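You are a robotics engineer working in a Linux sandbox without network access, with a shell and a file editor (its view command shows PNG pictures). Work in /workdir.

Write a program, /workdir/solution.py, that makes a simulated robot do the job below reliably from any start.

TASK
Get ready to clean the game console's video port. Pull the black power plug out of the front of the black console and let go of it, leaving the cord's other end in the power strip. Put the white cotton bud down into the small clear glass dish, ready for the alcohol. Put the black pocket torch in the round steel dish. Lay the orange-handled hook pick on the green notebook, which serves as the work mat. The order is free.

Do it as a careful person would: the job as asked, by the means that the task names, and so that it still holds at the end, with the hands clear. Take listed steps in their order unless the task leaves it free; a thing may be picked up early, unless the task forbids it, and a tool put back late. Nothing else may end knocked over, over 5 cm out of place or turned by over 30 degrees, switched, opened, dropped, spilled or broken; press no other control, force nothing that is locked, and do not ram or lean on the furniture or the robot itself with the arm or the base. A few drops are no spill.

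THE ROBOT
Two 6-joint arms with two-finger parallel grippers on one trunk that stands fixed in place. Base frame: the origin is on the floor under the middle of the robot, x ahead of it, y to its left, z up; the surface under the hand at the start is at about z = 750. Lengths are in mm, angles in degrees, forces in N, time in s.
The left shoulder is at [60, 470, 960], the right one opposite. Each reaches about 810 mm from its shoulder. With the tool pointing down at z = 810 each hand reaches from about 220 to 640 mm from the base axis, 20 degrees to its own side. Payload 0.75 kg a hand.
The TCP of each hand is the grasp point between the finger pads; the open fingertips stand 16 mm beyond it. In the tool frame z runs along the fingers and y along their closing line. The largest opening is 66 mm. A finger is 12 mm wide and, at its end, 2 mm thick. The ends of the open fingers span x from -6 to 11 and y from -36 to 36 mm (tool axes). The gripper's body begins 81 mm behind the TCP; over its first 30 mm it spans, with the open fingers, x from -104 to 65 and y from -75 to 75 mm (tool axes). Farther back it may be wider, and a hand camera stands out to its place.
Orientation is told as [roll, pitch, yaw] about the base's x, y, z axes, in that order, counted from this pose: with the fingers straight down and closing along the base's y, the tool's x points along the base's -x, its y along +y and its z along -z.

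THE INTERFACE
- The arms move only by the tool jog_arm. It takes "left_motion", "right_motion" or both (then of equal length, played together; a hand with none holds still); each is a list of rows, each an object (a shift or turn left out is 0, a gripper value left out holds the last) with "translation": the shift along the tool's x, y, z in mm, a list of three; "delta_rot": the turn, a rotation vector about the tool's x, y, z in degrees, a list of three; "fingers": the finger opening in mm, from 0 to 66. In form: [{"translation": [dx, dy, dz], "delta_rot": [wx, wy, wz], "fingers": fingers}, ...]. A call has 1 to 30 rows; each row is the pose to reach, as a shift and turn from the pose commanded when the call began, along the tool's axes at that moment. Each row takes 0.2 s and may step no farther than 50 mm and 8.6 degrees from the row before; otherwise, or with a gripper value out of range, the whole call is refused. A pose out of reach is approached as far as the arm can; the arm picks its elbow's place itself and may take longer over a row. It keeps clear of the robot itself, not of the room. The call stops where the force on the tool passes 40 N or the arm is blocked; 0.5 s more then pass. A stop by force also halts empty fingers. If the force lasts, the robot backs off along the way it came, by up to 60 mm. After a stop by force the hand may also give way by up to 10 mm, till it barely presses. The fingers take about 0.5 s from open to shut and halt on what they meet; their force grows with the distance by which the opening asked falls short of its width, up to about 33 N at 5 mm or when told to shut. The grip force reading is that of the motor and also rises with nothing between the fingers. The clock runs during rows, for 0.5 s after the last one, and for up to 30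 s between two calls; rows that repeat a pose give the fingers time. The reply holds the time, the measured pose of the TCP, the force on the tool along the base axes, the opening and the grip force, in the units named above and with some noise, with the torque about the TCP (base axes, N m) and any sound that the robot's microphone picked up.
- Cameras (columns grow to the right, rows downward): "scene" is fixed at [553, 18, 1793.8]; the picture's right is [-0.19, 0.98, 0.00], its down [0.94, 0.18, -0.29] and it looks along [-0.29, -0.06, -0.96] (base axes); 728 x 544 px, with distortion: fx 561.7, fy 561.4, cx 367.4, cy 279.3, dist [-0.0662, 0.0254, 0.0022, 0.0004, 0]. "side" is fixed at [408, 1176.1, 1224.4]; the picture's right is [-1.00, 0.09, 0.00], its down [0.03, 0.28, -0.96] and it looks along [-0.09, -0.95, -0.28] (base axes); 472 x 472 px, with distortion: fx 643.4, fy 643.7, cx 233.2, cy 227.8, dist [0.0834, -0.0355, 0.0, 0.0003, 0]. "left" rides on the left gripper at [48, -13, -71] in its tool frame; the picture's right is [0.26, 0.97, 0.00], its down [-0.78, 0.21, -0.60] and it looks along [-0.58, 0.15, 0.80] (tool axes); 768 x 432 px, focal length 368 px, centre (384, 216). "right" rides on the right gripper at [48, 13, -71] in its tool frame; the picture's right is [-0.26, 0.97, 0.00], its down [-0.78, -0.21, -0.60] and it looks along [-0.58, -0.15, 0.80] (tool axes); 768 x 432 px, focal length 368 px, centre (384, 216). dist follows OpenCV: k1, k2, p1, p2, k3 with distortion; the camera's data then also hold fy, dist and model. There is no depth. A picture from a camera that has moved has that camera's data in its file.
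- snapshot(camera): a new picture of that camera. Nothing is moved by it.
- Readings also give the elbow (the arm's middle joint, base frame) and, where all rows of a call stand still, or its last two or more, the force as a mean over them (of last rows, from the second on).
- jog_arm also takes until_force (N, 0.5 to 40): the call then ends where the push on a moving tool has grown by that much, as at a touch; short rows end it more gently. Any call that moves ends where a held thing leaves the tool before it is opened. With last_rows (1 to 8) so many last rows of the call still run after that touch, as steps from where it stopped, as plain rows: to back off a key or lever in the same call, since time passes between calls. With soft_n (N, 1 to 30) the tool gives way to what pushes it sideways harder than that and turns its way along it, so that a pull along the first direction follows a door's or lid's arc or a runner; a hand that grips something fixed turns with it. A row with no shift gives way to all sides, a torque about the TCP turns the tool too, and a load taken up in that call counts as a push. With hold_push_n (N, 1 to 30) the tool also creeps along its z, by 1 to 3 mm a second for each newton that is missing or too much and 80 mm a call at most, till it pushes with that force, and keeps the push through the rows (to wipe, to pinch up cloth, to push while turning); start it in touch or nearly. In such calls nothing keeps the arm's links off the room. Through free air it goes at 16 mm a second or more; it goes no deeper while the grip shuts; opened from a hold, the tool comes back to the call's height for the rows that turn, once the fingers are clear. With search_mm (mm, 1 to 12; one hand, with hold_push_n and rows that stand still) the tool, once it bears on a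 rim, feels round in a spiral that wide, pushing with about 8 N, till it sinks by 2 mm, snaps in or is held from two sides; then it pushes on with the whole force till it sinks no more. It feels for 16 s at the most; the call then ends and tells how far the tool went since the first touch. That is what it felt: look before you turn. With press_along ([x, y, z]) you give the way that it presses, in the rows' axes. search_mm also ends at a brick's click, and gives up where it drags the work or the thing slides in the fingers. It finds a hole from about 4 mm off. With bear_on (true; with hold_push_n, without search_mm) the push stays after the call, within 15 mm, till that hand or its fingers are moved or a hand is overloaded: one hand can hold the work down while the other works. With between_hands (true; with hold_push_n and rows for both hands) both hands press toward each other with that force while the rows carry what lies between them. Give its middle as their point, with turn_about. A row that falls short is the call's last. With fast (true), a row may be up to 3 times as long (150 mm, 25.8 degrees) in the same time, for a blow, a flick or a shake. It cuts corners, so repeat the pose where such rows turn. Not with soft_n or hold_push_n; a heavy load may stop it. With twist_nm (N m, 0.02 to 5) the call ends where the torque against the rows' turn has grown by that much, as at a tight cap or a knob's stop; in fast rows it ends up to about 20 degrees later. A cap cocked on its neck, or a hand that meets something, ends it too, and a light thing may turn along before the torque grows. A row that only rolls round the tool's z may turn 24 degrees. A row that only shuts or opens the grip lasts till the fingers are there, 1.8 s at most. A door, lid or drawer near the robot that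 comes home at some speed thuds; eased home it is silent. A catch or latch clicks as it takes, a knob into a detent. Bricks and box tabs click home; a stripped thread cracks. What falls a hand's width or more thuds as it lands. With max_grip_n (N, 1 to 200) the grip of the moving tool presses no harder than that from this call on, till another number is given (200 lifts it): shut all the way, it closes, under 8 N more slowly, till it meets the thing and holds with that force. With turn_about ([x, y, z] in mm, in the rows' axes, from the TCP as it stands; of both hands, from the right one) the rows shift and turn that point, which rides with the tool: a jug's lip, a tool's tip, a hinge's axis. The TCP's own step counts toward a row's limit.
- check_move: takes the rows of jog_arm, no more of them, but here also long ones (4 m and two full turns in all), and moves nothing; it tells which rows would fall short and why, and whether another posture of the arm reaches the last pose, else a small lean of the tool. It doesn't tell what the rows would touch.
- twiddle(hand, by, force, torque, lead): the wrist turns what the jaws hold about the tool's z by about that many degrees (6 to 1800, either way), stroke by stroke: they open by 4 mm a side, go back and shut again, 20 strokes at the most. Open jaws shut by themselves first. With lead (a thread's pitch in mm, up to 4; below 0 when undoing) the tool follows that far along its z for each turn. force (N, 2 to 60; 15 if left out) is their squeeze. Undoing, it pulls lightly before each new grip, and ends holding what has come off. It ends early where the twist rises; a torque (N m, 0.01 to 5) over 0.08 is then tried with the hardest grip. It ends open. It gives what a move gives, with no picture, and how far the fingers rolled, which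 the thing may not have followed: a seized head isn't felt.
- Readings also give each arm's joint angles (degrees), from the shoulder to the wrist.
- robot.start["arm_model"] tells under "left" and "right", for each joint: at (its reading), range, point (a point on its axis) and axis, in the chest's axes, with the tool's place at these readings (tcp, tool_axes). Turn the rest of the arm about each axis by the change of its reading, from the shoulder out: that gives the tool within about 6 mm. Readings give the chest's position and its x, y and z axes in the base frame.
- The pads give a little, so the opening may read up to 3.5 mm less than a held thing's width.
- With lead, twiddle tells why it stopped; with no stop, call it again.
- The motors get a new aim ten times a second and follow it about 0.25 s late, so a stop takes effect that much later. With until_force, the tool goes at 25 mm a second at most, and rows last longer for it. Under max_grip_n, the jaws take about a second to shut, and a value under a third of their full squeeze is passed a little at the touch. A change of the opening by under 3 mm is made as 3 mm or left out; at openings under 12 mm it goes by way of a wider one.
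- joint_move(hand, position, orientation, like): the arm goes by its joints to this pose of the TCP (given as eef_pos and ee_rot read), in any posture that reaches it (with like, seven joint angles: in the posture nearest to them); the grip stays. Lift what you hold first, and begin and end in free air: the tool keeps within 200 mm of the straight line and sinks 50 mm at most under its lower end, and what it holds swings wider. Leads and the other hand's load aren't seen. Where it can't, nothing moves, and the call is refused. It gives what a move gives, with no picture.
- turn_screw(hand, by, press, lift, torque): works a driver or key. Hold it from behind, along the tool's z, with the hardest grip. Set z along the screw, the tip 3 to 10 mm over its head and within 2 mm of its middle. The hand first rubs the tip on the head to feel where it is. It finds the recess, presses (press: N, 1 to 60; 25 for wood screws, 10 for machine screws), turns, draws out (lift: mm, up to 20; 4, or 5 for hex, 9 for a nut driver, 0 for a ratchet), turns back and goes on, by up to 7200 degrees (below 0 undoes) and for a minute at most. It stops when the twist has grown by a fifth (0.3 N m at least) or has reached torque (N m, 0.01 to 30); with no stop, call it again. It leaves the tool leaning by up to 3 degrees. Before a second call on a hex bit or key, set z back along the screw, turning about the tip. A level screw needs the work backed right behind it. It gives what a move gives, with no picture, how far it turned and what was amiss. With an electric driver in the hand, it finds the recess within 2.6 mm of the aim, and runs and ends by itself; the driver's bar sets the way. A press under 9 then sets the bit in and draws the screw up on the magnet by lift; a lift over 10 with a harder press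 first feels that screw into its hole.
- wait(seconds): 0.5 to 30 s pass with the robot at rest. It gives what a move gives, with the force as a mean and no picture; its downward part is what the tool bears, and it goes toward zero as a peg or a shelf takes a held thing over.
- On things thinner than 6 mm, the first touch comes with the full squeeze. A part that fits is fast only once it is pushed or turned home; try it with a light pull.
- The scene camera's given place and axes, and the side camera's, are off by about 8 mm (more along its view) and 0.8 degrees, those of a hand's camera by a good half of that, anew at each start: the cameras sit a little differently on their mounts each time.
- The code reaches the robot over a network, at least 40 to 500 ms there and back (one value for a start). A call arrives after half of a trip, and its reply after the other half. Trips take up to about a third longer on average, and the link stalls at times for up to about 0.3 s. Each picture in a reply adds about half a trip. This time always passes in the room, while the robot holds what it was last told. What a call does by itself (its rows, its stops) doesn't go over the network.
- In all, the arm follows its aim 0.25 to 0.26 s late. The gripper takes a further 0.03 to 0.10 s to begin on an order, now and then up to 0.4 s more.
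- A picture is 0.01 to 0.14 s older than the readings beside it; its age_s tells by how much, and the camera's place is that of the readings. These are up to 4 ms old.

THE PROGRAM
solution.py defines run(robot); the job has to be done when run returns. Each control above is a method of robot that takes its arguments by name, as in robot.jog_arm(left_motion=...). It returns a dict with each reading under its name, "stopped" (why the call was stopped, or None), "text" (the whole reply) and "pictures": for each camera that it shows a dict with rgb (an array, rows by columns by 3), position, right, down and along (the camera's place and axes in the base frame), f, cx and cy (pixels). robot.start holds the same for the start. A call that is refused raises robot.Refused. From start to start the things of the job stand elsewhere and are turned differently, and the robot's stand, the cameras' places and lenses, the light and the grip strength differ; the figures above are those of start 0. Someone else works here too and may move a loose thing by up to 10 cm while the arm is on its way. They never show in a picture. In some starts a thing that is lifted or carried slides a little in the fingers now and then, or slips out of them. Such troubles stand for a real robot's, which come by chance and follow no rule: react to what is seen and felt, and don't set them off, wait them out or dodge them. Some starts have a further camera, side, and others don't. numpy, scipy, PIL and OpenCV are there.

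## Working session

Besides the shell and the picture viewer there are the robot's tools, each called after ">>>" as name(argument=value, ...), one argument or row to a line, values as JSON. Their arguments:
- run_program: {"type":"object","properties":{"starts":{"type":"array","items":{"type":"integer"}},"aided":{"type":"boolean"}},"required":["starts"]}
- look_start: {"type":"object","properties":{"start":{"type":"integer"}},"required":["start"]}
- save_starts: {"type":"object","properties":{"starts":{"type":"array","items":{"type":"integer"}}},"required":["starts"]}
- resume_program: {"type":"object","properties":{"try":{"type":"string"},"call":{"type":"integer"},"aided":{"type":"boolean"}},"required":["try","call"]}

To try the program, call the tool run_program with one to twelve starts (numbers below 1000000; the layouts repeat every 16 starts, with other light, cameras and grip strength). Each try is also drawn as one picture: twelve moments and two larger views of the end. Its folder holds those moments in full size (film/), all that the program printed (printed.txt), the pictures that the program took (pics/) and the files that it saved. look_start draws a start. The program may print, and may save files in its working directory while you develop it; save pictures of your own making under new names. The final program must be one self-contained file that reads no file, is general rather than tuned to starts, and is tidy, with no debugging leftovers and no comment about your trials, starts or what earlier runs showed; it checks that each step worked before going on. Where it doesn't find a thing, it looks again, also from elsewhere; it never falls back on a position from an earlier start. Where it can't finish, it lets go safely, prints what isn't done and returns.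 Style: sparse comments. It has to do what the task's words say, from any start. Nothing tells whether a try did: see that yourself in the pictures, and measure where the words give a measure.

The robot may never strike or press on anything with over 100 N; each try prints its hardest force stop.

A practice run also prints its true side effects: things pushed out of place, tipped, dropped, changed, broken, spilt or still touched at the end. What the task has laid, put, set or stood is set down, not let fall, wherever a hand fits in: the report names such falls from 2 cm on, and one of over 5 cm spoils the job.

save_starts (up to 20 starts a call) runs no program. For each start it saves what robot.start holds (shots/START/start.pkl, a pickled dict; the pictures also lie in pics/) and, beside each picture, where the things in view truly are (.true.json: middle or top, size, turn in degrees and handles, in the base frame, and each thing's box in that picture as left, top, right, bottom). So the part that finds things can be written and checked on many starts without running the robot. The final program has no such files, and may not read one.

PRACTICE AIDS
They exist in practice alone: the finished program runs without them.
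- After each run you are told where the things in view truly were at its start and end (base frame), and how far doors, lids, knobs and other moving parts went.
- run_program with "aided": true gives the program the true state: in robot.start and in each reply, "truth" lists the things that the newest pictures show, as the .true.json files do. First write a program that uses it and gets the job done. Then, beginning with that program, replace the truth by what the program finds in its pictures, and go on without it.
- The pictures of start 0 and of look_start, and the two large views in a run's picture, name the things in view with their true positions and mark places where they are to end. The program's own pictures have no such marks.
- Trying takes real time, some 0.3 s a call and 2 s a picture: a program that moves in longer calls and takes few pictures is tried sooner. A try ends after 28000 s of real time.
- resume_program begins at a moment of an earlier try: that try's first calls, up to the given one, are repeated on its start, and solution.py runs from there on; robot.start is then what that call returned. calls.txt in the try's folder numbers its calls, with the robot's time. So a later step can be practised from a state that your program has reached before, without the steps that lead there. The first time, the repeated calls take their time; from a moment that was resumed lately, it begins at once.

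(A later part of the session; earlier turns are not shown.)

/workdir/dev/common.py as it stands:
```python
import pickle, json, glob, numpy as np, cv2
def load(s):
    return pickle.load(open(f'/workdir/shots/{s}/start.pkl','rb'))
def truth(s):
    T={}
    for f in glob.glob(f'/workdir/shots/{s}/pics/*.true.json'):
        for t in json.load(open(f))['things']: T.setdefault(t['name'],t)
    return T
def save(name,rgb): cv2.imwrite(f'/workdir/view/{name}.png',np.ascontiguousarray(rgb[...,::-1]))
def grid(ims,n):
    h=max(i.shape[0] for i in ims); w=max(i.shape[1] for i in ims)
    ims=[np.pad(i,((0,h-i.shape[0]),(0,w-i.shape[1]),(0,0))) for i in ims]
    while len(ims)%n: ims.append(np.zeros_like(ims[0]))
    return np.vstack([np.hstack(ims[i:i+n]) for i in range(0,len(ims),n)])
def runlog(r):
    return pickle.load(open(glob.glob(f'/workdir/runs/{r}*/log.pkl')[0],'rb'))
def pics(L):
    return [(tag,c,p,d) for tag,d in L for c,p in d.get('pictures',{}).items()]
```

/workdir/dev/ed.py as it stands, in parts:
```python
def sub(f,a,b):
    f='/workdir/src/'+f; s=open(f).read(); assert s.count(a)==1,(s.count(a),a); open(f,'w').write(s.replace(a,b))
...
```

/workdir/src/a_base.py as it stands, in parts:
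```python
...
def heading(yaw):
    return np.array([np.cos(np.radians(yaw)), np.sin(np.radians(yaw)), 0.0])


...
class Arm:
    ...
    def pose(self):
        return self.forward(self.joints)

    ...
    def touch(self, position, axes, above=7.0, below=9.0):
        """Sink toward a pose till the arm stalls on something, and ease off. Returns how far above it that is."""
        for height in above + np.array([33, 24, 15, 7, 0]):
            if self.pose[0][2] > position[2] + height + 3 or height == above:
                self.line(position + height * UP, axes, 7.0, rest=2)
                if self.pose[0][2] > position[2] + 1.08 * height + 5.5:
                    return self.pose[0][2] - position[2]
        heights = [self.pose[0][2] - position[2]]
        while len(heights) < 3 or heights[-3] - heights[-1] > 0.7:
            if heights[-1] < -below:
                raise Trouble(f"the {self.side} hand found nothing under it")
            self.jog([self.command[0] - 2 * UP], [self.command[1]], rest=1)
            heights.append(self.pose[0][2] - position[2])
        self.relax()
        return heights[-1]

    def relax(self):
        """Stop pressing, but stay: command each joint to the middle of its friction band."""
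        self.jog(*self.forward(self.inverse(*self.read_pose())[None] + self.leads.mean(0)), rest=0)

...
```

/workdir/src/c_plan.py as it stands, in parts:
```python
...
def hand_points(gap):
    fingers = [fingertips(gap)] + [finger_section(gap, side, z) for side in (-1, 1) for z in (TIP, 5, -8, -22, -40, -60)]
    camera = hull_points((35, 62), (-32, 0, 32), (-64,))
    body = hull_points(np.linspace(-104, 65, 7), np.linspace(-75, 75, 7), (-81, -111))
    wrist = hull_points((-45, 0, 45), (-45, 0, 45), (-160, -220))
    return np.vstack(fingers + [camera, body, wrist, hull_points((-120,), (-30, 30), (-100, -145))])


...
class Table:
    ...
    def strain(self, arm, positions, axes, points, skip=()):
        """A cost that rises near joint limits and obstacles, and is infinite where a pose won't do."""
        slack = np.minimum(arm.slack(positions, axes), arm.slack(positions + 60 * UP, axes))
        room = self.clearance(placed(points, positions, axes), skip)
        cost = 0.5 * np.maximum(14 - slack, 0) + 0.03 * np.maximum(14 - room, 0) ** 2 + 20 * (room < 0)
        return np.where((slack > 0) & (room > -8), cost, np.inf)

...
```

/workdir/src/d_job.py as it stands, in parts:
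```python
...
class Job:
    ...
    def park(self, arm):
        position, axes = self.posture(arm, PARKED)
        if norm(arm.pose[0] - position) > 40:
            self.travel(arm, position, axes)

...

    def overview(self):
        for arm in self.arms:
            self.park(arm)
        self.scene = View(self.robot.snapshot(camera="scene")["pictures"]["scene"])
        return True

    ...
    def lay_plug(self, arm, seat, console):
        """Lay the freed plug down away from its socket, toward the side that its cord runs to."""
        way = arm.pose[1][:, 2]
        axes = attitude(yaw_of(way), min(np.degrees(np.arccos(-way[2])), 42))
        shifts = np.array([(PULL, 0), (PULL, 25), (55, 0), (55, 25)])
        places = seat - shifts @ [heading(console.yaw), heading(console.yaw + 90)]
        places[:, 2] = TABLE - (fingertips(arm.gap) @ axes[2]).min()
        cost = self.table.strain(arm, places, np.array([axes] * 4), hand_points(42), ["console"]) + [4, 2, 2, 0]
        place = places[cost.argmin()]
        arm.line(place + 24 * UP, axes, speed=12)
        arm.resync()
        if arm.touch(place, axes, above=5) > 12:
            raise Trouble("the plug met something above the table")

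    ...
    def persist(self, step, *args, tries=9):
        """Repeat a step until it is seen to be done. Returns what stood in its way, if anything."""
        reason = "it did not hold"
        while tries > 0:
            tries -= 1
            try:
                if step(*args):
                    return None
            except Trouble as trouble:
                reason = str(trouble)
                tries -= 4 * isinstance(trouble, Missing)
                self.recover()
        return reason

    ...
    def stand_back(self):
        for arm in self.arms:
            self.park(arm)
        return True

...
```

```bash
cd /workdir; cp -r src src_v4; cd dev; python3 - <<'EOF'
from ed import *
import inspect; print(inspect.getsource(sub))
sub('a_base.py','''        self.relax()
        return heights[-1]
''','''        self.relax()
        return min(heights[-1], self.pose[0][2] - position[2])
''')
sub('d_job.py','''        cost = self.table.strain(arm, places, np.array([axes] * 4), hand_points(42), ["console"]) + [4, 2, 2, 0]
        place = places[cost.argmin()]
''','''        cost = sum(self.table.strain(arm, places - overrun * heading(console.yaw), np.array([axes] * 4), hand_points(42), ["console"])
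                   for overrun in (0, 10))
        place = places[np.argmin(cost + [8, 4, 4, 0])]
''')
sub('d_job.py','''            except Trouble as trouble:
                reason = str(trouble)
''','''            except (Trouble, ValueError, cv2.error, self.robot.Refused) as trouble:
                reason = str(trouble)
''')
sub('d_job.py','''    def overview(self):
        for arm in self.arms:
            self.park(arm)
''','''    def overview(self):
        self.stand_back()
''')
EOF
cd ..; diff -r src src_v4; dev/build.sh 0; ls runs 2>/dev/null | tail -3; ls; cat dev/verdict.py
```

```text
def sub(f,a,b):
    f='/workdir/src/'+f; s=open(f).read(); assert s.count(a)==1,(s.count(a),a); open(f,'w').write(s.replace(a,b))

diff -r src/a_base.py src_v4/a_base.py
355c355
<         return min(heights[-1], self.pose[0][2] - position[2])
---
>         return heights[-1]
diff -r src/d_job.py src_v4/d_job.py
91c91,92
<         self.stand_back()
---
>         for arm in self.arms:
>             self.park(arm)
362,364c363,364
<         cost = sum(self.table.strain(arm, places - overrun * heading(console.yaw), np.array([axes] * 4), hand_points(42), ["console"])
<                    for overrun in (0, 10))
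<         place = places[np.argmin(cost + [8, 4, 4, 0])]
---
>         cost = self.table.strain(arm, places, np.array([axes] * 4), hand_points(42), ["console"]) + [4, 2, 2, 0]
>         place = places[cost.argmin()]
426c426
<             except (Trouble, ValueError, cv2.error, self.robot.Refused) as trouble:
---
>             except Trouble as trouble:
1552 solution.py
026_start72
026_start73
026_start74
cal
dev
pics
runs
set
shots
solution.py
src
src_v1
src_v2
src_v3
src_v4
start0
view
# final state of each run from the logged truth (aided) 
from rl import *
for f in sorted(glob.glob('/workdir/runs/%s*/log.pkl'%sys.argv[1])):
    run=f.split('/')[-2]; T={}; T0={}; tm=0
    for kind,kw,d in runlog(run):
        for t in d.get('truth') or []: T[t['name']]=t; T0.setdefault(t['name'],t)
        tm=d.get('time_s',0) or tm
    c=lambda n,T=T:np.array(T[n]['centre']) if n in T else np.full(3,np.nan)
    print(run,'t%.0f'%tm,'plug',c('console power plug')-c('console power plug',T0),'con',(c('console power button')-c('console power button',T0))[:2],'torch',c('pocket torch')-c('steel parts dish'),'pick',c('hook pick')-c('notebook'),'bud',c('cotton bud')-c('small glass dish'))
```

>>> run_program(
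  starts=[1000,1001,1002,1003,1004,1005,1006,1007],
)

```text
start 1000: the program ran to its end; ended at 419 s after 234 calls; force stops 0; side effects: none; picture: runs/027_start1000/film.png
truly, at the start (base frame, mm): console power plug middle [657.0, -198.0, 779.0], turned -90.0 degrees; cotton bud middle [408.0, 14.0, 752.0], turned -46.0 degrees; small glass dish middle [473.0, -194.0, 767.0], turned 61.0 degrees; pocket torch middle [481.0, -320.0, 760.0], turned -91.0 degrees; steel parts dish middle [352.0, -347.0, 771.0], turned 14.0 degrees; hook pick middle [388.0, -90.0, 758.0], turned 4.0 degrees; notebook middle [341.0, 225.0, 756.0], turned 15.0 degrees; torch button middle [480.0, -335.0, 770.0], slid to -0.0 (shut 0.0, open 2.0); wooden toothpick middle [515.0, -353.0, 753.0], turned 13.0 degrees; bottle cap middle [685.0, -422.0, 937.0], turned -102.0 degrees; console video plug middle [565.0, -3.0, 755.0], turned -140.0 degrees; alcohol bottle middle [685.0, -422.0, 846.0], turned -102.0 degrees; video lead middle [662.0, 151.0, 754.0]; console power cord middle [692.0, -254.0, 763.0]; right thumb stick middle [557.0, 391.0, 791.0], turned to 0.0 degrees (shut 0.0, open 20.0); console power button middle [722.0, -184.0, 807.0], slid to -0.0 (shut 0.0, open 2.0)
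truly, at the end (base frame, mm): console power plug middle [641.0, -219.0, 760.0], turned -75.0 degrees; cotton bud middle [482.0, -202.0, 779.0], turned -40.0 degrees; small glass dish middle [473.0, -194.0, 767.0], turned 61.0 degrees; pocket torch middle [352.0, -343.0, 774.0], turned -91.0 degrees; steel parts dish middle [352.0, -347.0, 771.0], turned 14.0 degrees; hook pick middle [344.0, 226.0, 771.0], turned 100.0 degrees; notebook middle [341.0, 225.0, 756.0], turned 15.0 degrees; torch button middle [352.0, -358.0, 784.0], slid to -0.0 (shut 0.0, open 2.0); number one button middle [532.0, 463.0, 779.0], slid to -0.0 (shut 0.0, open 2.0); left thumb stick middle [557.0, 479.0, 791.0], turned to 0.0 degrees (shut 0.0, open 20.0); number two button middle [532.0, 444.0, 779.0], slid to -0.0 (shut 0.0, open 2.0); number three button middle [532.0, 425.0, 779.0], slid to -0.0 (shut 0.0, open 2.0); left stick dome middle [557.0, 479.0, 778.0], turned to 0.0 degrees (shut 0.0, open 20.0); number four button middle [532.0, 406.0, 779.0], slid to -0.0 (shut 0.0, open 2.0); game controller middle [530.0, 435.0, 764.0], turned -90.0 degrees; link button middle [556.0, 435.0, 779.0], slid to -0.0 (shut 0.0, open 2.0)
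truly, parts that move: torch button slides from 0 (shut) to 2 (open) mm: -0 at the start, -0 to -0 on the way, -0 at the end; right thumb stick turns from 0 (shut) to 20 (open) degrees: 0 at the start, 0 to 0 on the way, 0 at the end; console power button slides from 0 (shut) to 2 (open) mm: -0 at the start, -0 to -0 on the way, -0 at the end; number one button slides from 0 (shut) to 2 (open) mm: -0 at the start, -0 to -0 on the way, -0 at the end; left thumb stick turns from 0 (shut) to 20 (open) degrees: 0 at the start, 0 to 0 on the way, 0 at the end; number two button slides from 0 (shut) to 2 (open) mm: -0 at the start, -0 to -0 on the way, -0 at the end; number three button slides from 0 (shut) to 2 (open) mm: -0 at the start, -0 to -0 on the way, -0 at the end; left stick dome turns from 0 (shut) to 20 (open) degrees: 0 at the start, 0 to 0 on the way, 0 at the end

start 1001: the program ran to its end; ended at 1085 s after 572 calls; force stops 1, the hardest at 40 N; side effects: none; picture: runs/027_start1001/film.png
truly, at the start (base frame, mm): console power plug middle [607.0, -98.0, 779.0], turned -90.0 degrees; cotton bud middle [420.0, 79.0, 752.0], turned -74.0 degrees; small glass dish middle [404.0, -83.0, 767.0], turned 71.0 degrees; pocket torch middle [431.0, -220.0, 760.0], turned -91.0 degrees; steel parts dish middle [269.0, -202.0, 771.0], turned 94.0 degrees; hook pick middle [240.0, 15.0, 758.0], turned -90.0 degrees; notebook middle [304.0, 298.0, 756.0], turned 164.0 degrees; torch button middle [430.0, -235.0, 770.0], slid to -0.0 (shut 0.0, open 2.0); wooden toothpick middle [465.0, -253.0, 753.0], turned 13.0 degrees; bottle cap middle [635.0, -322.0, 937.0], turned -102.0 degrees; alcohol bottle middle [635.0, -322.0,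 846.0], turned -102.0 degrees; console video plug middle [515.0, 97.0, 755.0], turned -140.0 degrees; console power cord middle [642.0, -154.0, 763.0]; console power button middle [672.0, -84.0, 807.0], slid to -0.0 (shut 0.0, open 2.0); power strip switch middle [722.0, -225.0, 783.0], turned to 12.0 degrees (shut -12.0, open 12.0)
truly, at the end (base frame, mm): console power plug middle [586.0, -117.0, 760.0], turned -75.0 degrees; cotton bud middle [360.0, 22.0, 752.0], turned -105.0 degrees; small glass dish middle [404.0, -83.0, 767.0], turned 71.0 degrees; pocket torch middle [269.0, -202.0, 774.0], turned -80.0 degrees; steel parts dish middle [269.0, -202.0, 771.0], turned 94.0 degrees; hook pick middle [304.0, 297.0, 771.0], turned -110.0 degrees; notebook middle [306.0, 298.0, 756.0], turned 164.0 degrees; number two button middle [482.0, 544.0, 779.0], slid to -0.0 (shut 0.0, open 2.0); number three button middle [482.0, 525.0, 779.0], slid to -0.0 (shut 0.0, open 2.0); number one button middle [482.0, 563.0, 779.0], slid to -0.0 (shut 0.0, open 2.0); number four button middle [482.0, 506.0, 779.0], slid to -0.0 (shut 0.0, open 2.0); left thumb stick middle [507.0, 579.0, 791.0], turned to 0.0 degrees (shut 0.0, open 20.0); right thumb stick middle [507.0, 491.0, 791.0], turned to 0.0 degrees (shut 0.0, open 20.0); link button middle [506.0, 535.0, 779.0], slid to -0.0 (shut 0.0, open 2.0); game controller middle [480.0, 535.0, 764.0], turned -90.0 degrees; left stick dome middle [507.0, 579.0, 778.0], turned to -0.0 degrees (shut 0.0, open 20.0)
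truly, parts that move: torch button slides from 0 (shut) to 2 (open) mm: -0 at the start, -0 to -0 on the way, -0 at the end; console power button slides from 0 (shut) to 2 (open) mm: -0 at the start, -0 to -0 on the way, -0 at the end; power strip switch turns from -12 (shut) to 12 (open) degrees: 12 at the start, 12 to 12 on the way, 12 at the end; number two button slides from 0 (shut) to 2 (open) mm: -0 at the start, -0 to -0 on the way, -0 at the end; number three button slides from 0 (shut) to 2 (open) mm: -0 at the start, -0 to -0 on the way, -0 at the end; number one button slides from 0 (shut) to 2 (open) mm: -0 at the start, -0 to -0 on the way, -0 at the end; number four button slides from 0 (shut) to 2 (open) mm: -0 at the start, -0 to -0 on the way, -0 at the end; left thumb stick turns from 0 (shut) to 20 (open) degrees: 0 at the start, 0 to 0 on the way, 0 at the end
Not done: the bud is not in the glass (the glass was not found).

start 1002: the program ran to its end; ended at 534 s after 288 calls; force stops 0; side effects: none; picture: runs/027_start1002/film.png
truly, at the start (base frame, mm): console power plug middle [657.0, -148.0, 779.0], turned -90.0 degrees; cotton bud middle [443.0, 53.0, 752.0], turned 95.0 degrees; small glass dish middle [534.0, -211.0, 767.0], turned 12.0 degrees; pocket torch middle [481.0, -270.0, 760.0], turned -91.0 degrees; steel parts dish middle [329.0, -322.0, 771.0], turned -56.0 degrees; hook pick middle [445.0, -88.0, 758.0], turned -130.0 degrees; notebook middle [306.0, 118.0, 756.0], turned 180.0 degrees; console video plug middle [565.0, 47.0, 755.0], turned -140.0 degrees; torch button middle [480.0, -285.0, 770.0], slid to -0.0 (shut 0.0, open 2.0); wooden toothpick middle [515.0, -303.0, 753.0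], turned 13.0 degrees; bottle cap middle [685.0, -372.0, 937.0], turned -102.0 degrees; video lead middle [662.0, 201.0, 754.0]; console power button middle [722.0, -134.0, 807.0], slid to -0.0 (shut 0.0, open 2.0); alcohol bottle middle [685.0, -372.0, 846.0], turned -102.0 degrees
truly, at the end (base frame, mm): console power plug middle [636.0, -171.0, 760.0], turned -79.0 degrees; cotton bud middle [525.0, -203.0, 779.0], turned 109.0 degrees; small glass dish middle [529.0, -215.0, 767.0], turned 7.0 degrees; pocket torch middle [330.0, -315.0, 774.0], turned -90.0 degrees; steel parts dish middle [329.0, -321.0, 771.0], turned -56.0 degrees; hook pick middle [308.0, 123.0, 771.0], turned -100.0 degrees; notebook middle [306.0, 118.0, 756.0], turned 180.0 degrees; number one button middle [532.0, 513.0, 779.0], slid to -0.0 (shut 0.0, open 2.0); number two button middle [532.0, 494.0, 779.0], slid to -0.0 (shut 0.0, open 2.0); number three button middle [532.0, 475.0, 779.0], slid to -0.0 (shut 0.0, open 2.0); left thumb stick middle [557.0, 529.0, 791.0], turned to 0.0 degrees (shut 0.0, open 20.0); number four button middle [532.0, 456.0, 779.0], slid to -0.0 (shut 0.0, open 2.0); left stick dome middle [557.0, 529.0, 778.0], turned to -0.0 degrees (shut 0.0, open 20.0); game controller middle [530.0, 485.0, 764.0], turned -90.0 degrees; link button middle [556.0, 485.0, 779.0], slid to -0.0 (shut 0.0, open 2.0); right thumb stick middle [557.0, 441.0, 791.0], turned to 0.0 degrees (shut 0.0, open 20.0)
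truly, parts that move: torch button slides from 0 (shut) to 2 (open) mm: -0 at the start, -0 to -0 on the way, -0 at the end; console power button slides from 0 (shut) to 2 (open) mm: -0 at the start, -0 to -0 on the way, -0 at the end; number one button slides from 0 (shut) to 2 (open) mm: -0 at the start, -0 to -0 on the way, -0 at the end; number two button slides from 0 (shut) to 2 (open) mm: -0 at the start, -0 to -0 on the way, -0 at the end; number three button slides from 0 (shut) to 2 (open) mm: -0 at the start, -0 to -0 on the way, -0 at the end; left thumb stick turns from 0 (shut) to 20 (open) degrees: 0 at the start, 0 to 0 on the way, 0 at the end; number four button slides from 0 (shut) to 2 (open) mm: -0 at the start, -0 to -0 on the way, -0 at the end; left stick dome turns from 0 (shut) to 20 (open) degrees: -0 at the start, -0 to -0 on the way, -0 at the end

start 1003: the program ran to its end; ended at 438 s after 243 calls; force stops 1, the hardest at 40 N; side effects: none; picture: runs/027_start1003/film.png
truly, at the start (base frame, mm): console power plug middle [607.0, -248.0, 779.0], turned -90.0 degrees; cotton bud middle [436.0, -72.0, 752.0], turned -142.0 degrees; small glass dish middle [343.0, -267.0, 767.0], turned -109.0 degrees; pocket torch middle [431.0, -370.0, 760.0], turned -91.0 degrees; steel parts dish middle [297.0, -427.0, 771.0], turned -172.0 degrees; hook pick middle [261.0, -123.0, 758.0], turned 167.0 degrees; notebook middle [334.0, 147.0, 756.0], turned -89.0 degrees; console video plug middle [515.0, -53.0, 755.0], turned -140.0 degrees; bottle cap middle [635.0, -472.0, 937.0], turned -102.0 degrees; torch button middle [430.0, -385.0, 770.0], slid to -0.0 (shut 0.0, open 2.0); wooden toothpick middle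 [465.0, -402.0, 753.0], turned 13.0 degrees; video lead middle [612.0, 102.0, 754.0]; alcohol bottle middle [635.0, -472.0, 846.0], turned -102.0 degrees; right thumb stick middle [507.0, 341.0, 791.0], turned to 0.0 degrees (shut 0.0, open 20.0); right stick dome middle [507.0, 341.0, 778.0], turned to -0.0 degrees (shut 0.0, open 20.0); number four button middle [482.0, 356.0, 779.0], slid to -0.0 (shut 0.0, open 2.0)
truly, at the end (base frame, mm): console power plug middle [588.0, -269.0, 760.0], turned -78.0 degrees; cotton bud middle [349.0, -277.0, 779.0], turned 121.0 degrees; small glass dish middle [343.0, -267.0, 767.0], turned -109.0 degrees; pocket torch middle [298.0, -422.0, 774.0], turned -102.0 degrees; steel parts dish middle [297.0, -427.0, 771.0], turned -172.0 degrees; hook pick middle [333.0, 146.0, 771.0], turned 69.0 degrees; notebook middle [334.0, 147.0, 756.0], turned -90.0 degrees; torch button middle [295.0, -436.0, 784.0], slid to -0.0 (shut 0.0, open 2.0); left thumb stick middle [507.0, 429.0, 791.0], turned to 0.0 degrees (shut 0.0, open 20.0); number one button middle [482.0, 413.0, 779.0], slid to -0.0 (shut 0.0, open 2.0); bottle cap middle [635.0, -472.0, 937.0], turned -102.0 degrees; left stick dome middle [507.0, 429.0, 778.0], turned to -0.0 degrees (shut 0.0, open 20.0); number two button middle [482.0, 394.0, 779.0], slid to -0.0 (shut 0.0, open 2.0); wooden toothpick middle [468.0, -403.0, 751.0], turned 13.0 degrees; number three button middle [482.0, 375.0, 779.0], slid to -0.0 (shut 0.0, open 2.0); link button middle [506.0, 385.0, 779.0], slid to -0.0 (shut 0.0, open 2.0)
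truly, parts that move: torch button slides from 0 (shut) to 2 (open) mm: -0 at the start, -0 to -0 on the way, -0 at the end; right thumb stick turns from 0 (shut) to 20 (open) degrees: 0 at the start, 0 to 0 on the way, 0 at the end; right stick dome turns from 0 (shut) to 20 (open) degrees: -0 at the start, -0 to -0 on the way, -0 at the end; number four button slides from 0 (shut) to 2 (open) mm: -0 at the start, -0 to -0 on the way, -0 at the end; left thumb stick turns from 0 (shut) to 20 (open) degrees: 0 at the start, 0 to 0 on the way, 0 at the end; number one button slides from 0 (shut) to 2 (open) mm: -0 at the start, -0 to -0 on the way, -0 at the end; left stick dome turns from 0 (shut) to 20 (open) degrees: -0 at the start, -0 to -0 on the way, -0 at the end; number two button slides from 0 (shut) to 2 (open) mm: -0 at the start, -0 to -0 on the way, -0 at the end

start 1004: the program ran to its end; ended at 641 s after 339 calls; force stops 0; side effects: none; picture: runs/027_start1004/film.png
truly, at the start (base frame, mm): console power plug middle [607.0, -198.0, 779.0], turned -90.0 degrees; cotton bud middle [399.0, -42.0, 752.0], turned -148.0 degrees; small glass dish middle [422.0, -188.0, 767.0], turned 46.0 degrees; pocket torch middle [431.0, -320.0, 760.0], turned -91.0 degrees; steel parts dish middle [324.0, -443.0, 771.0], turned -3.0 degrees; hook pick middle [254.0, -110.0, 758.0], turned 47.0 degrees; notebook middle [303.0, 201.0, 756.0], turned 9.0 degrees; console video plug middle [515.0, -3.0, 755.0], turned -140.0 degrees; torch button middle [430.0, -335.0, 770.0], slid to -0.0 (shut 0.0, open 2.0); wooden toothpick middle [465.0, -352.0, 753.0], turned 13.0 degrees; video lead middle [612.0, 152.0, 754.0]; bottle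 cap middle [635.0, -422.0, 937.0], turned -102.0 degrees; console power button middle [672.0, -184.0, 807.0], slid to -0.0 (shut 0.0, open 2.0); disc lid middle [746.0, -47.0, 809.0], turned to -0.0 degrees (shut 0.0, open 100.0); alcohol bottle middle [635.0, -422.0, 846.0], turned -102.0 degrees; game console middle [730.0, -100.0, 778.0], turned -90.0 degrees
truly, at the end (base frame, mm): console power plug middle [583.0, -221.0, 760.0], turned -75.0 degrees; cotton bud middle [429.0, -198.0, 779.0], turned -60.0 degrees; small glass dish middle [422.0, -188.0, 767.0], turned 46.0 degrees; pocket torch middle [327.0, -439.0, 774.0], turned -118.0 degrees; steel parts dish middle [324.0, -443.0, 771.0], turned -3.0 degrees; hook pick middle [304.0, 202.0, 771.0], turned 70.0 degrees; notebook middle [303.0, 201.0, 756.0], turned 9.0 degrees; torch button middle [320.0, -452.0, 784.0], slid to -0.0 (shut 0.0, open 2.0); number one button middle [482.0, 464.0, 779.0], slid to -0.0 (shut 0.0, open 2.0); left thumb stick middle [507.0, 479.0, 791.0], turned to 0.0 degrees (shut 0.0, open 20.0); number two button middle [482.0, 445.0, 779.0], slid to -0.0 (shut 0.0, open 2.0); number three button middle [482.0, 426.0, 779.0], slid to -0.0 (shut 0.0, open 2.0); number four button middle [482.0, 407.0, 779.0], slid to -0.0 (shut 0.0, open 2.0); link button middle [506.0, 435.0, 779.0], slid to -0.0 (shut 0.0, open 2.0); game controller middle [480.0, 435.0, 764.0], turned -90.0 degrees; right thumb stick middle [507.0, 391.0, 791.0], turned to 0.0 degrees (shut 0.0, open 20.0)
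truly, parts that move: torch button slides from 0 (shut) to 2 (open) mm: -0 at the start, -0 to -0 on the way, -0 at the end; console power button slides from 0 (shut) to 2 (open) mm: -0 at the start, -0 to -0 on the way, -0 at the end; disc lid turns from 0 (shut) to 100 (open) degrees: -0 at the start, -0 to -0 on the way, -0 at the end; left thumb stick turns from 0 (shut) to 20 (open) degrees: 0 at the start, 0 to 0 on the way, 0 at the end; number one button slides from 0 (shut) to 2 (open) mm: -0 at the start, -0 to -0 on the way, -0 at the end; number two button slides from 0 (shut) to 2 (open) mm: -0 at the start, -0 to -0 on the way, -0 at the end; number three button slides from 0 (shut) to 2 (open) mm: -0 at the start, -0 to -0 on the way, -0 at the end; number four button slides from 0 (shut) to 2 (open) mm: -0 at the start, -0 to -0 on the way, -0 at the end

start 1005: the program ran to its end; ended at 429 s after 242 calls; force stops 1, the hardest at 40 N; side effects: none; picture: runs/027_start1005/film.png
truly, at the start (base frame, mm): console power plug middle [657.0, -148.0, 779.0], turned -90.0 degrees; cotton bud middle [407.0, -134.0, 752.0], turned 86.0 degrees; small glass dish middle [514.0, -124.0, 767.0], turned -159.0 degrees; pocket torch middle [481.0, -270.0, 760.0], turned -91.0 degrees; steel parts dish middle [368.0, -329.0, 771.0], turned 87.0 degrees; hook pick middle [362.0, 5.0, 758.0], turned -24.0 degrees; notebook middle [354.0, 210.0, 756.0], turned -83.0 degrees; console video plug middle [565.0, 47.0, 755.0], turned -140.0 degrees; torch button middle [480.0, -285.0, 770.0], slid to -0.0 (shut 0.0, open 2.0); wooden toothpick middle [515.0, -303.0, 753.0], turned 13.0 degrees; bottle cap middle [685.0, -372.0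, 937.0], turned -102.0 degrees; video lead middle [662.0, 201.0, 754.0]; console power button middle [722.0, -134.0, 807.0], slid to -0.0 (shut 0.0, open 2.0)
truly, at the end (base frame, mm): console power plug middle [635.0, -171.0, 760.0], turned -74.0 degrees; cotton bud middle [525.0, -130.0, 779.0], turned 149.0 degrees; small glass dish middle [514.0, -124.0, 767.0], turned -159.0 degrees; pocket torch middle [366.0, -324.0, 774.0], turned -90.0 degrees; steel parts dish middle [368.0, -329.0, 771.0], turned 87.0 degrees; hook pick middle [354.0, 209.0, 771.0], turned 10.0 degrees; notebook middle [354.0, 210.0, 756.0], turned -83.0 degrees; torch button middle [366.0, -339.0, 784.0], slid to -0.0 (shut 0.0, open 2.0); left thumb stick middle [557.0, 529.0, 791.0], turned to 0.0 degrees (shut 0.0, open 20.0); game controller middle [530.0, 485.0, 764.0], turned -90.0 degrees; right thumb stick middle [557.0, 441.0, 791.0], turned to 0.0 degrees (shut 0.0, open 20.0); bottle cap middle [685.0, -372.0, 937.0], turned -102.0 degrees; wooden toothpick middle [518.0, -303.0, 751.0], turned 13.0 degrees; flowered mug middle [559.0, -820.0, 802.0], turned -132.0 degrees; small usb plug middle [626.0, 398.0, 754.0], turned 175.0 degrees; alcohol bottle middle [685.0, -372.0, 846.0], turned -102.0 degrees
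truly, parts that move: torch button slides from 0 (shut) to 2 (open) mm: -0 at the start, -0 to -0 on the way, -0 at the end; console power button slides from 0 (shut) to 2 (open) mm: -0 at the start, -0 to -0 on the way, -0 at the end; left thumb stick turns from 0 (shut) to 20 (open) degrees: 0 at the start, 0 to 0 on the way, 0 at the end; right thumb stick turns from 0 (shut) to 20 (open) degrees: 0 at the start, 0 to 0 on the way, 0 at the end; number four button slides from 0 (shut) to 2 (open) mm: -0 at the start, -0 to -0 on the way, -0 at the end; number three button slides from 0 (shut) to 2 (open) mm: -0 at the start, -0 to -0 on the way, -0 at the end; right stick dome turns from 0 (shut) to 20 (open) degrees: 0 at the start, 0 to 0 on the way, 0 at the end; number two button slides from 0 (shut) to 2 (open) mm: -0 at the start, -0 to -0 on the way, -0 at the end

start 1006: the program ran to its end; ended at 614 s after 304 calls; force stops 1, the hardest at 40 N; side effects: none; picture: runs/027_start1006/film.png
truly, at the start (base frame, mm): console power plug middle [607.0, -98.0, 779.0], turned -90.0 degrees; cotton bud middle [349.0, 60.0, 752.0], turned -109.0 degrees; small glass dish middle [490.0, -59.0, 767.0], turned -76.0 degrees; pocket torch middle [431.0, -220.0, 760.0], turned -91.0 degrees; steel parts dish middle [285.0, -336.0, 771.0], turned 77.0 degrees; hook pick middle [274.0, 20.0, 758.0], turned -57.0 degrees; notebook middle [313.0, 237.0, 756.0], turned 175.0 degrees; bottle cap middle [635.0, -322.0, 937.0], turned -102.0 degrees; torch button middle [430.0, -235.0, 770.0], slid to -0.0 (shut 0.0, open 2.0); wooden toothpick middle [465.0, -252.0, 753.0], turned 13.0 degrees; alcohol bottle middle [635.0, -322.0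, 846.0], turned -102.0 degrees; console video plug middle [515.0, 97.0, 755.0], turned -140.0 degrees; console power cord middle [642.0, -154.0, 763.0]; console power button middle [672.0, -84.0, 807.0], slid to -0.0 (shut 0.0, open 2.0)
truly, at the end (base frame, mm): console power plug middle [588.0, -120.0, 760.0], turned -82.0 degrees; cotton bud middle [488.0, -47.0, 779.0], turned -80.0 degrees; small glass dish middle [490.0, -59.0, 767.0], turned -76.0 degrees; pocket torch middle [285.0, -330.0, 774.0], turned -91.0 degrees; steel parts dish middle [285.0, -336.0, 771.0], turned 77.0 degrees; hook pick middle [306.0, 244.0, 771.0], turned 90.0 degrees; notebook middle [313.0, 237.0, 756.0], turned 175.0 degrees; number two button middle [482.0, 545.0, 779.0], slid to -0.0 (shut 0.0, open 2.0); number three button middle [482.0, 526.0, 779.0], slid to -0.0 (shut 0.0, open 2.0); number four button middle [482.0, 507.0, 779.0], slid to -0.0 (shut 0.0, open 2.0); right thumb stick middle [507.0, 491.0, 791.0], turned to 0.0 degrees (shut 0.0, open 20.0); game controller middle [480.0, 535.0, 764.0], turned -90.0 degrees; right stick dome middle [507.0, 491.0, 778.0], turned to -0.0 degrees (shut 0.0, open 20.0); flowered mug middle [509.0, -770.0, 802.0], turned -131.0 degrees; small usb plug middle [576.0, 448.0, 754.0], turned 175.0 degrees; bottle cap middle [635.0, -322.0, 937.0], turned -102.0 degrees
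truly, parts that move: torch button slides from 0 (shut) to 2 (open) mm: -0 at the start, -0 to -0 on the way, -0 at the end; console power button slides from 0 (shut) to 2 (open) mm: -0 at the start, -0 to -0 on the way, -0 at the end; number two button slides from 0 (shut) to 2 (open) mm: -0 at the start, -0 to -0 on the way, -0 at the end; number three button slides from 0 (shut) to 2 (open) mm: -0 at the start, -0 to -0 on the way, -0 at the end; number four button slides from 0 (shut) to 2 (open) mm: -0 at the start, -0 to -0 on the way, -0 at the end; right thumb stick turns from 0 (shut) to 20 (open) degrees: 0 at the start, 0 to 0 on the way, 0 at the end; right stick dome turns from 0 (shut) to 20 (open) degrees: -0 at the start, -0 to -0 on the way, -0 at the end; tester switch slides from 0 (shut) to 12 (open) mm: 0 at the start, 0 to 0 on the way, 0 at the end

start 1007: the program ran to its end; ended at 508 s after 289 calls; force stops 0; side effects: none; picture: runs/027_start1007/film.png
truly, at the start (base frame, mm): console power plug middle [657.0, -98.0, 779.0], turned -90.0 degrees; cotton bud middle [473.0, 40.0, 752.0], turned 170.0 degrees; small glass dish middle [375.0, -77.0, 767.0], turned -118.0 degrees; pocket torch middle [481.0, -220.0, 760.0], turned -91.0 degrees; steel parts dish middle [329.0, -323.0, 771.0], turned -56.0 degrees; hook pick middle [309.0, -74.0, 758.0], turned 91.0 degrees; notebook middle [333.0, 165.0, 756.0], turned 2.0 degrees; torch button middle [480.0, -235.0, 770.0], slid to -0.0 (shut 0.0, open 2.0); console video plug middle [565.0, 97.0, 755.0], turned -140.0 degrees; bottle cap middle [685.0, -322.0, 937.0], turned -102.0 degrees; wooden toothpick middle [515.0, -253.0, 753.0], turned 13.0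 degrees; alcohol bottle middle [685.0, -322.0, 846.0], turned -102.0 degrees; video lead middle [662.0, 251.0, 754.0]
truly, at the end (base frame, mm): console power plug middle [634.0, -119.0, 760.0], turned -76.0 degrees; cotton bud middle [343.0, -157.0, 779.0], turned 141.0 degrees; small glass dish middle [352.0, -164.0, 767.0], turned -118.0 degrees; pocket torch middle [329.0, -318.0, 774.0], turned -91.0 degrees; steel parts dish middle [329.0, -323.0, 771.0], turned -56.0 degrees; hook pick middle [336.0, 167.0, 771.0], turned 90.0 degrees; notebook middle [333.0, 165.0, 756.0], turned 2.0 degrees; number two button middle [532.0, 544.0, 779.0], slid to -0.0 (shut 0.0, open 2.0); number three button middle [532.0, 525.0, 779.0], slid to -0.0 (shut 0.0, open 2.0); number one button middle [532.0, 563.0, 779.0], slid to -0.0 (shut 0.0, open 2.0); number four button middle [532.0, 506.0, 779.0], slid to -0.0 (shut 0.0, open 2.0); left thumb stick middle [557.0, 579.0, 791.0], turned to 0.0 degrees (shut 0.0, open 20.0); right thumb stick middle [557.0, 491.0, 791.0], turned to 0.0 degrees (shut 0.0, open 20.0); game controller middle [530.0, 535.0, 764.0], turned -90.0 degrees; link button middle [556.0, 535.0, 779.0], slid to -0.0 (shut 0.0, open 2.0); left stick dome middle [557.0, 579.0, 778.0], turned to -0.0 degrees (shut 0.0, open 20.0)
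truly, parts that move: torch button slides from 0 (shut) to 2 (open) mm: -0 at the start, -0 to -0 on the way, -0 at the end; console power button slides from 0 (shut) to 2 (open) mm: -0 at the start, -0 to -0 on the way, -0 at the end; number two button slides from 0 (shut) to 2 (open) mm: -0 at the start, -0 to -0 on the way, -0 at the end; number three button slides from 0 (shut) to 2 (open) mm: -0 at the start, -0 to -0 on the way, -0 at the end; number one button slides from 0 (shut) to 2 (open) mm: -0 at the start, -0 to -0 on the way, -0 at the end; number four button slides from 0 (shut) to 2 (open) mm: -0 at the start, -0 to -0 on the way, -0 at the end; left thumb stick turns from 0 (shut) to 20 (open) degrees: 0 at the start, 0 to 0 on the way, 0 at the end; right thumb stick turns from 0 (shut) to 20 (open) degrees: 0 at the start, 0 to 0 on the way, 0 at the end
```

```bash
cd /workdir; cat dev/tr.sh dev/mont.py; grep -n -i "glass\|TROUBLE\|bud" runs/027_start1001/trace.txt | cut -c1-190 | head -70
```

```text
#!/bin/bash
# tr.sh run from to
awk -v a=${2:-0} -v b=${3:-9999} '{c=substr($2,2)+0; if(c>=a&&c<=b) print}' /workdir/runs/$1*/trace.txt | grep -v "look(\|fingers([a-z]*,[1-9]" | sed -E 's/^ *[0-9.]+ //; s/,view,/,/; s/\[([-0-9]+)\.[0-9], ([-0-9]+)\.[0-9], ([-0-9]+)\.[0-9]\]/[\1,\2,\3]/' | awk '/detect.*None/{n++; if(n>2){next}} !/detect.*None/{if(n>2)print "   ...",n,"misses"; n=0} {print}' | cut -c1-130
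import sys
from rl import *
want=[int(c) for c in sys.argv[2].split(',')]; sc=float(sys.argv[3]) if len(sys.argv)>3 else 0.66
n=0; ims={}
for kind,kw,d in runlog(sys.argv[1]):
    n+=kind not in('mark','start')
    if kind=='snapshot' and n in want:
        im=cv2.resize(unpack(d['pictures'][kw['camera']])['rgb'],None,fx=sc,fy=sc,interpolation=cv2.INTER_AREA); cv2.putText(im,str(n),(5,18),0,0.6,(255,0,0),2); ims[n]=im
ims=[ims[n] for n in want if n in ims]
save('m',grid(ims,min(len(ims),int(sys.argv[4]) if len(sys.argv)>4 else 3)))
15: 105.3 c53 look(right,glass,Spot(414,-98|0 s1.02),None,..) -> view 
16: 105.3 c53 detect(view,glass,[414.0, -98.0, 784.5]) -> Spot(411,-82|0 s0.77) 
21: 125.4 c61 look(left,bud,Spot(434,64|106 s0.98),None,..) -> view 
22: 125.4 c61 detect(view,bud,[433.7, 64.0, 752.5]) -> Spot(420,79|106 s0.68) 
30: 152.5 c75 look(right,glass,Spot(411,-82|0 s0.77),None,..) -> view 
31: 152.5 c75 detect(view,glass,[410.6, -82.2, 784.5]) -> Spot(411,-81|0 s0.89) 
97: 343.0 c197 is_home(bud) -> False 
98: 343.0 c197 > take(bud)
99: 348.6 c199 look(left,bud,Spot(420,79|106 s0.68),R(y-74 t-0),..) -> view 
100: 348.6 c199 detect(view,bud,[420.3, 79.1, 752.5]) -> Spot(418,78|106 s0.54) 
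101: 353.3 c202 in_place(left,view,bud) -> True 
106: 374.9 c218 take(bud) -> left 
108: 381.8 c222 look(left,glass,Spot(411,-81|0 s0.89),R(y-90 t-0),..) -> view 
109: 381.8 c222 detect(view,glass,[410.8, -81.4, 784.5]) -> None 
110: 386.1 c224 look(left,glass,Spot(411,-81|0 s0.89),R(y-90 t-0),..) -> view 
111: 386.1 c224 detect(view,glass,[410.8, -81.4, 784.5]) -> None 
114: 388.5 c225 look(left,glass,Spot(411,-81|0 s0.89),R(y-90 t-0),..) TROUBLE the left arm was stopped: stopped in row 5 (left hand): the held thing left the tool; the commanded pose is now 
115: 388.5 c225 deliver(left) TROUBLE the left arm was stopped: stopped in row 5 (left hand): the held thing left the tool; the commanded pose is now the measured one
118: 389.3 c226 is_home(bud) -> False 
119: 389.3 c226 > take(bud)
124: 405.6 c234 look(right,glass,Spot(411,-81|0 s0.89),None,..) -> view 
125: 405.6 c234 detect(view,glass,[410.8, -81.4, 784.5]) -> Spot(411,-81|0 s0.87) 
126: 419.2 c238 look(left,bud,Spot(335,-10|-141 s0.00),R(y-141 t-0),..) -> view 
127: 419.2 c238 detect(view,bud,[335.1, -10.5, 750.0]) -> None 
128: 422.5 c240 look(left,bud,Spot(335,-10|-141 s0.00),R(y-141 t-0),..) -> view 
129: 422.5 c240 detect(view,bud,[335.1, -10.5, 750.0]) -> Spot(283,21|46 s0.83) 
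130: 425.7 c242 look(left,bud,Spot(283,21|46 s0.83),R(y-141 t-0),..) -> view 
131: 425.7 c242 detect(view,bud,[282.6, 20.8, 752.5]) -> Spot(282,21|46 s0.85) 
132: 430.6 c245 in_place(left,view,bud) -> True 
137: 448.1 c258 take(bud) -> left 
139: 451.5 c260 look(left,glass,Spot(411,-81|0 s0.87),R(y-90 t-0),..) -> view 
140: 451.5 c260 detect(view,glass,[411.0, -81.2, 784.5]) -> None 
141: 455.6 c262 look(left,glass,Spot(411,-81|0 s0.87),R(y-90 t-0),..) -> view 
142: 455.6 c262 detect(view,glass,[411.0, -81.2, 784.5]) -> None 
143: 459.7 c264 look(left,glass,Spot(411,-81|0 s0.87),R(y-90 t-0),..) -> view 
144: 459.7 c264 detect(view,glass,[411.0, -81.2, 784.5]) -> None 
147: 475.8 c270 look(left,glass,Spot(414,-98|0 s1.04),R(y-90 t-0),..) -> view 
148: 475.8 c270 detect(view,glass,[414.0, -98.0, 784.5]) -> None 
149: 489.4 c274 look(left,glass,Spot(414,-98|0 s1.04),R(y-90 t-0),..) -> view 
150: 489.4 c274 detect(view,glass,[414.0, -98.0, 784.5]) -> None 
151: 496.5 c277 look(left,glass,Spot(645,439|0 s0.52 part),R(y-90 t-0),..) -> view 
152: 496.5 c277 detect(view,glass,[645.0, 439.0, 784.5]) -> None 
153: 502.4 c280 look(left,glass,Spot(398,-90|0 s0.00),R(y-90 t-0),..) -> view 
154: 502.4 c280 detect(view,glass,[398.0, -90.0, 750.0]) -> None 
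155: 505.5 c282 look(left,glass,Spot(528,-90|0 s0.00),R(y-90 t-0),..) -> view 
156: 505.5 c282 detect(view,glass,[528.0, -90.0, 750.0]) -> None 
157: 512.5 c285 look(left,glass,Spot(398,40|0 s0.00),R(y-90 t-0),..) -> view 
158: 512.5 c285 detect(view,glass,[398.0, 40.0, 750.0]) -> None 
159: 516.6 c287 look(left,glass,Spot(398,-220|0 s0.00),R(y-90 t-0),..) -> view 
160: 516.6 c287 detect(view,glass,[398.0, -220.0, 750.0]) -> None 
161: 521.4 c289 look(left,glass,Spot(268,-90|0 s0.00),R(y-90 t-0),..) -> view 
162: 521.4 c289 detect(view,glass,[268.0, -90.0, 750.0]) -> None 
163: 525.5 c291 look(left,glass,Spot(528,40|0 s0.00),R(y-90 t-0),..) -> view 
164: 525.5 c291 detect(view,glass,[528.0, 40.0, 750.0]) -> None 
165: 525.5 c291 look(left,glass,Spot(528,-220|0 s0.00),R(y-90 t-0),..) -> None 
166: 531.6 c294 look(left,glass,Spot(268,40|0 s0.00),R(y-90 t-0),..) -> view 
167: 531.6 c294 detect(view,glass,[268.0, 40.0, 750.0]) -> None 
168: 536.3 c296 look(left,glass,Spot(268,-220|0 s0.00),R(y-90 t-0),..) -> view 
169: 536.3 c296 detect(view,glass,[268.0, -220.0, 750.0]) -> None 
170: 540.4 c298 look(left,glass,Spot(398,170|0 s0.00),R(y-90 t-0),..) -> view 
171: 540.4 c298 detect(view,glass,[398.0, 170.0, 750.0]) -> None 
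172: 540.4 c298 look(left,glass,Spot(398,-350|0 s0.00),R(y-90 t-0),..) -> None 
173: 544.5 c300 look(left,glass,Spot(528,170|0 s0.00),R(y-90 t-0),..) -> view 
174: 544.5 c300 detect(view,glass,[528.0, 170.0, 750.0]) -> None 
175: 548.8 c302 look(left,glass,Spot(268,170|0 s0.00),R(y-90 t-0),..) -> view 
176: 548.8 c302 detect(view,glass,[268.0, 170.0, 750.0]) -> None 
177: 548.8 c302 look(left,glass,Spot(528,-350|0 s0.00),R(y-90 t-0),..) -> None 
178: 548.8 c302 look(left,glass,Spot(268,-350|0 s0.00),R(y-90 t-0),..) -> None 
179: 553.0 c304 look(left,glass,Spot(398,300|0 s0.00),R(y-90 t-0),..) -> view 
180: 553.0 c304 detect(view,glass,[398.0, 300.0, 750.0]) -> None 
```

```bash
cd /workdir; head -14 runs/027_start1001/trace.txt | cut -c1-220; cd dev; python3 mont.py 027_start1001 75,222,224,260,262,264 0.85 2; cat rl.py
```

```text
   1.6 c2 > overview()
   9.1 c5 overview() -> True 
  34.6 c21 calibrate(left,..) -> True [ 0.9  0.  -0.  -1.9  1.3  2.1 -5.  -0.4  3.2 -0.3  0.  -0.4]
  66.9 c38 calibrate(right,..) -> True [ 2.   0.1 -0.1 -4.6 -3.  -3.3 -4.6  0.1 -2.7  0.1  0.3  0.7]
  79.7 c41 look(right,console,Spot(661,-101|-1 s0.91),None,..) -> view 
  79.7 c41 detect(view,console,[660.7, -101.2, 806.0]) -> Spot(657,-79|1 s0.85) 
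  87.6 c44 look(left,notebook,Spot(316,282|70 s0.84),None,..) -> view 
  87.6 c44 detect(view,notebook,[316.0, 282.0, 763.0]) -> Spot(297,299|70 s0.86) 
  94.5 c47 look(right,steel dish,Spot(274,-214|0 s0.86),None,..) -> view 
  94.5 c47 detect(view,steel dish,[274.0, -214.0, 791.0]) -> Spot(275,-204|0 s0.87) 
  98.6 c49 look(right,torch,Spot(441,-236|269 s1.12),None,..) -> view 
  98.6 c49 detect(view,torch,[441.0, -236.3, 760.0]) -> Spot(440,-219|270 s1.14 part) 
 101.2 c51 look(right,torch,Spot(440,-219|270 s1.14 part),None,..) -> view 
 101.2 c51 detect(view,torch,[440.2, -219.3, 760.0]) -> Spot(439,-218|270 s1.18) 
import sys,os; sys.path.insert(0,'/workdir')
from common import *
np.set_printoptions(suppress=True,linewidth=200,precision=1)
import types
def source():
    m=types.ModuleType('S'); sys.modules['S']=m
    exec(compile(''.join(open(f).read() for f in sorted(glob.glob('/workdir/src/*.py'))),'S','exec'),m.__dict__); return m
S=source()
def unpack(p): return dict(p,rgb=cv2.imdecode(p['rgb'],cv2.IMREAD_COLOR))
class Fake: pass
def replay(run):
    """yields (kind, kw, reply, arms, truth, mark)"""
    L=runlog(run); f=Fake(); f.start=dict(L[0][2]); f.start['pictures']={c:unpack(p) for c,p in f.start['pictures'].items()}
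    rd=dict(f.start); A={s:S.Arm(f,s,rd) for s in('left','right')}; T={}; mark=None
    for kind,kw,d in L:
        for t in d.get('truth') or []: T[t['name']]=t
        if 'left_eef_pos' in d: rd.update(d)
        if kind=='mark':
            mark=kw
            if kw['tag']=='caldone': A[kw['side']].errors=kw['errors']
        yield kind,kw,d,A,T,mark
NAMES={'torch':'pocket torch','pick':'hook pick','bud':'cotton bud','notebook':'notebook','steel dish':'steel parts dish','glass':'small glass dish','console':'console power plug'}
def true_spot(n,T):
    t=T[NAMES[n]]; c=np.array(t['centre'],float); yaw=t['yaw']
    if n=='pick': c=c-35.5*S.heading(yaw)
    if n=='console': c=c+[43,14,0]; yaw=0
    if n=='notebook': yaw+=90
    return c,yaw
def report(n,spots,T,tol):
    c,yaw=true_spot(n,T); d=[np.linalg.norm((s.position-c)[:2]) for s in spots]
    good=[(s,k) for k,(s,e) in enumerate(zip(spots,d)) if e<tol]; bad=[s.score for s,e in zip(spots,d) if e>=tol]
    if not good: return None,max(bad+[0])
    s=good[0][0]; return (s.score,(s.position-c)[:2],0 if n in('glass','steel dish') else S.wrap(s.yaw-yaw,360 if n in('pick','torch') else 180),s.whole),max(bad+[0])
```

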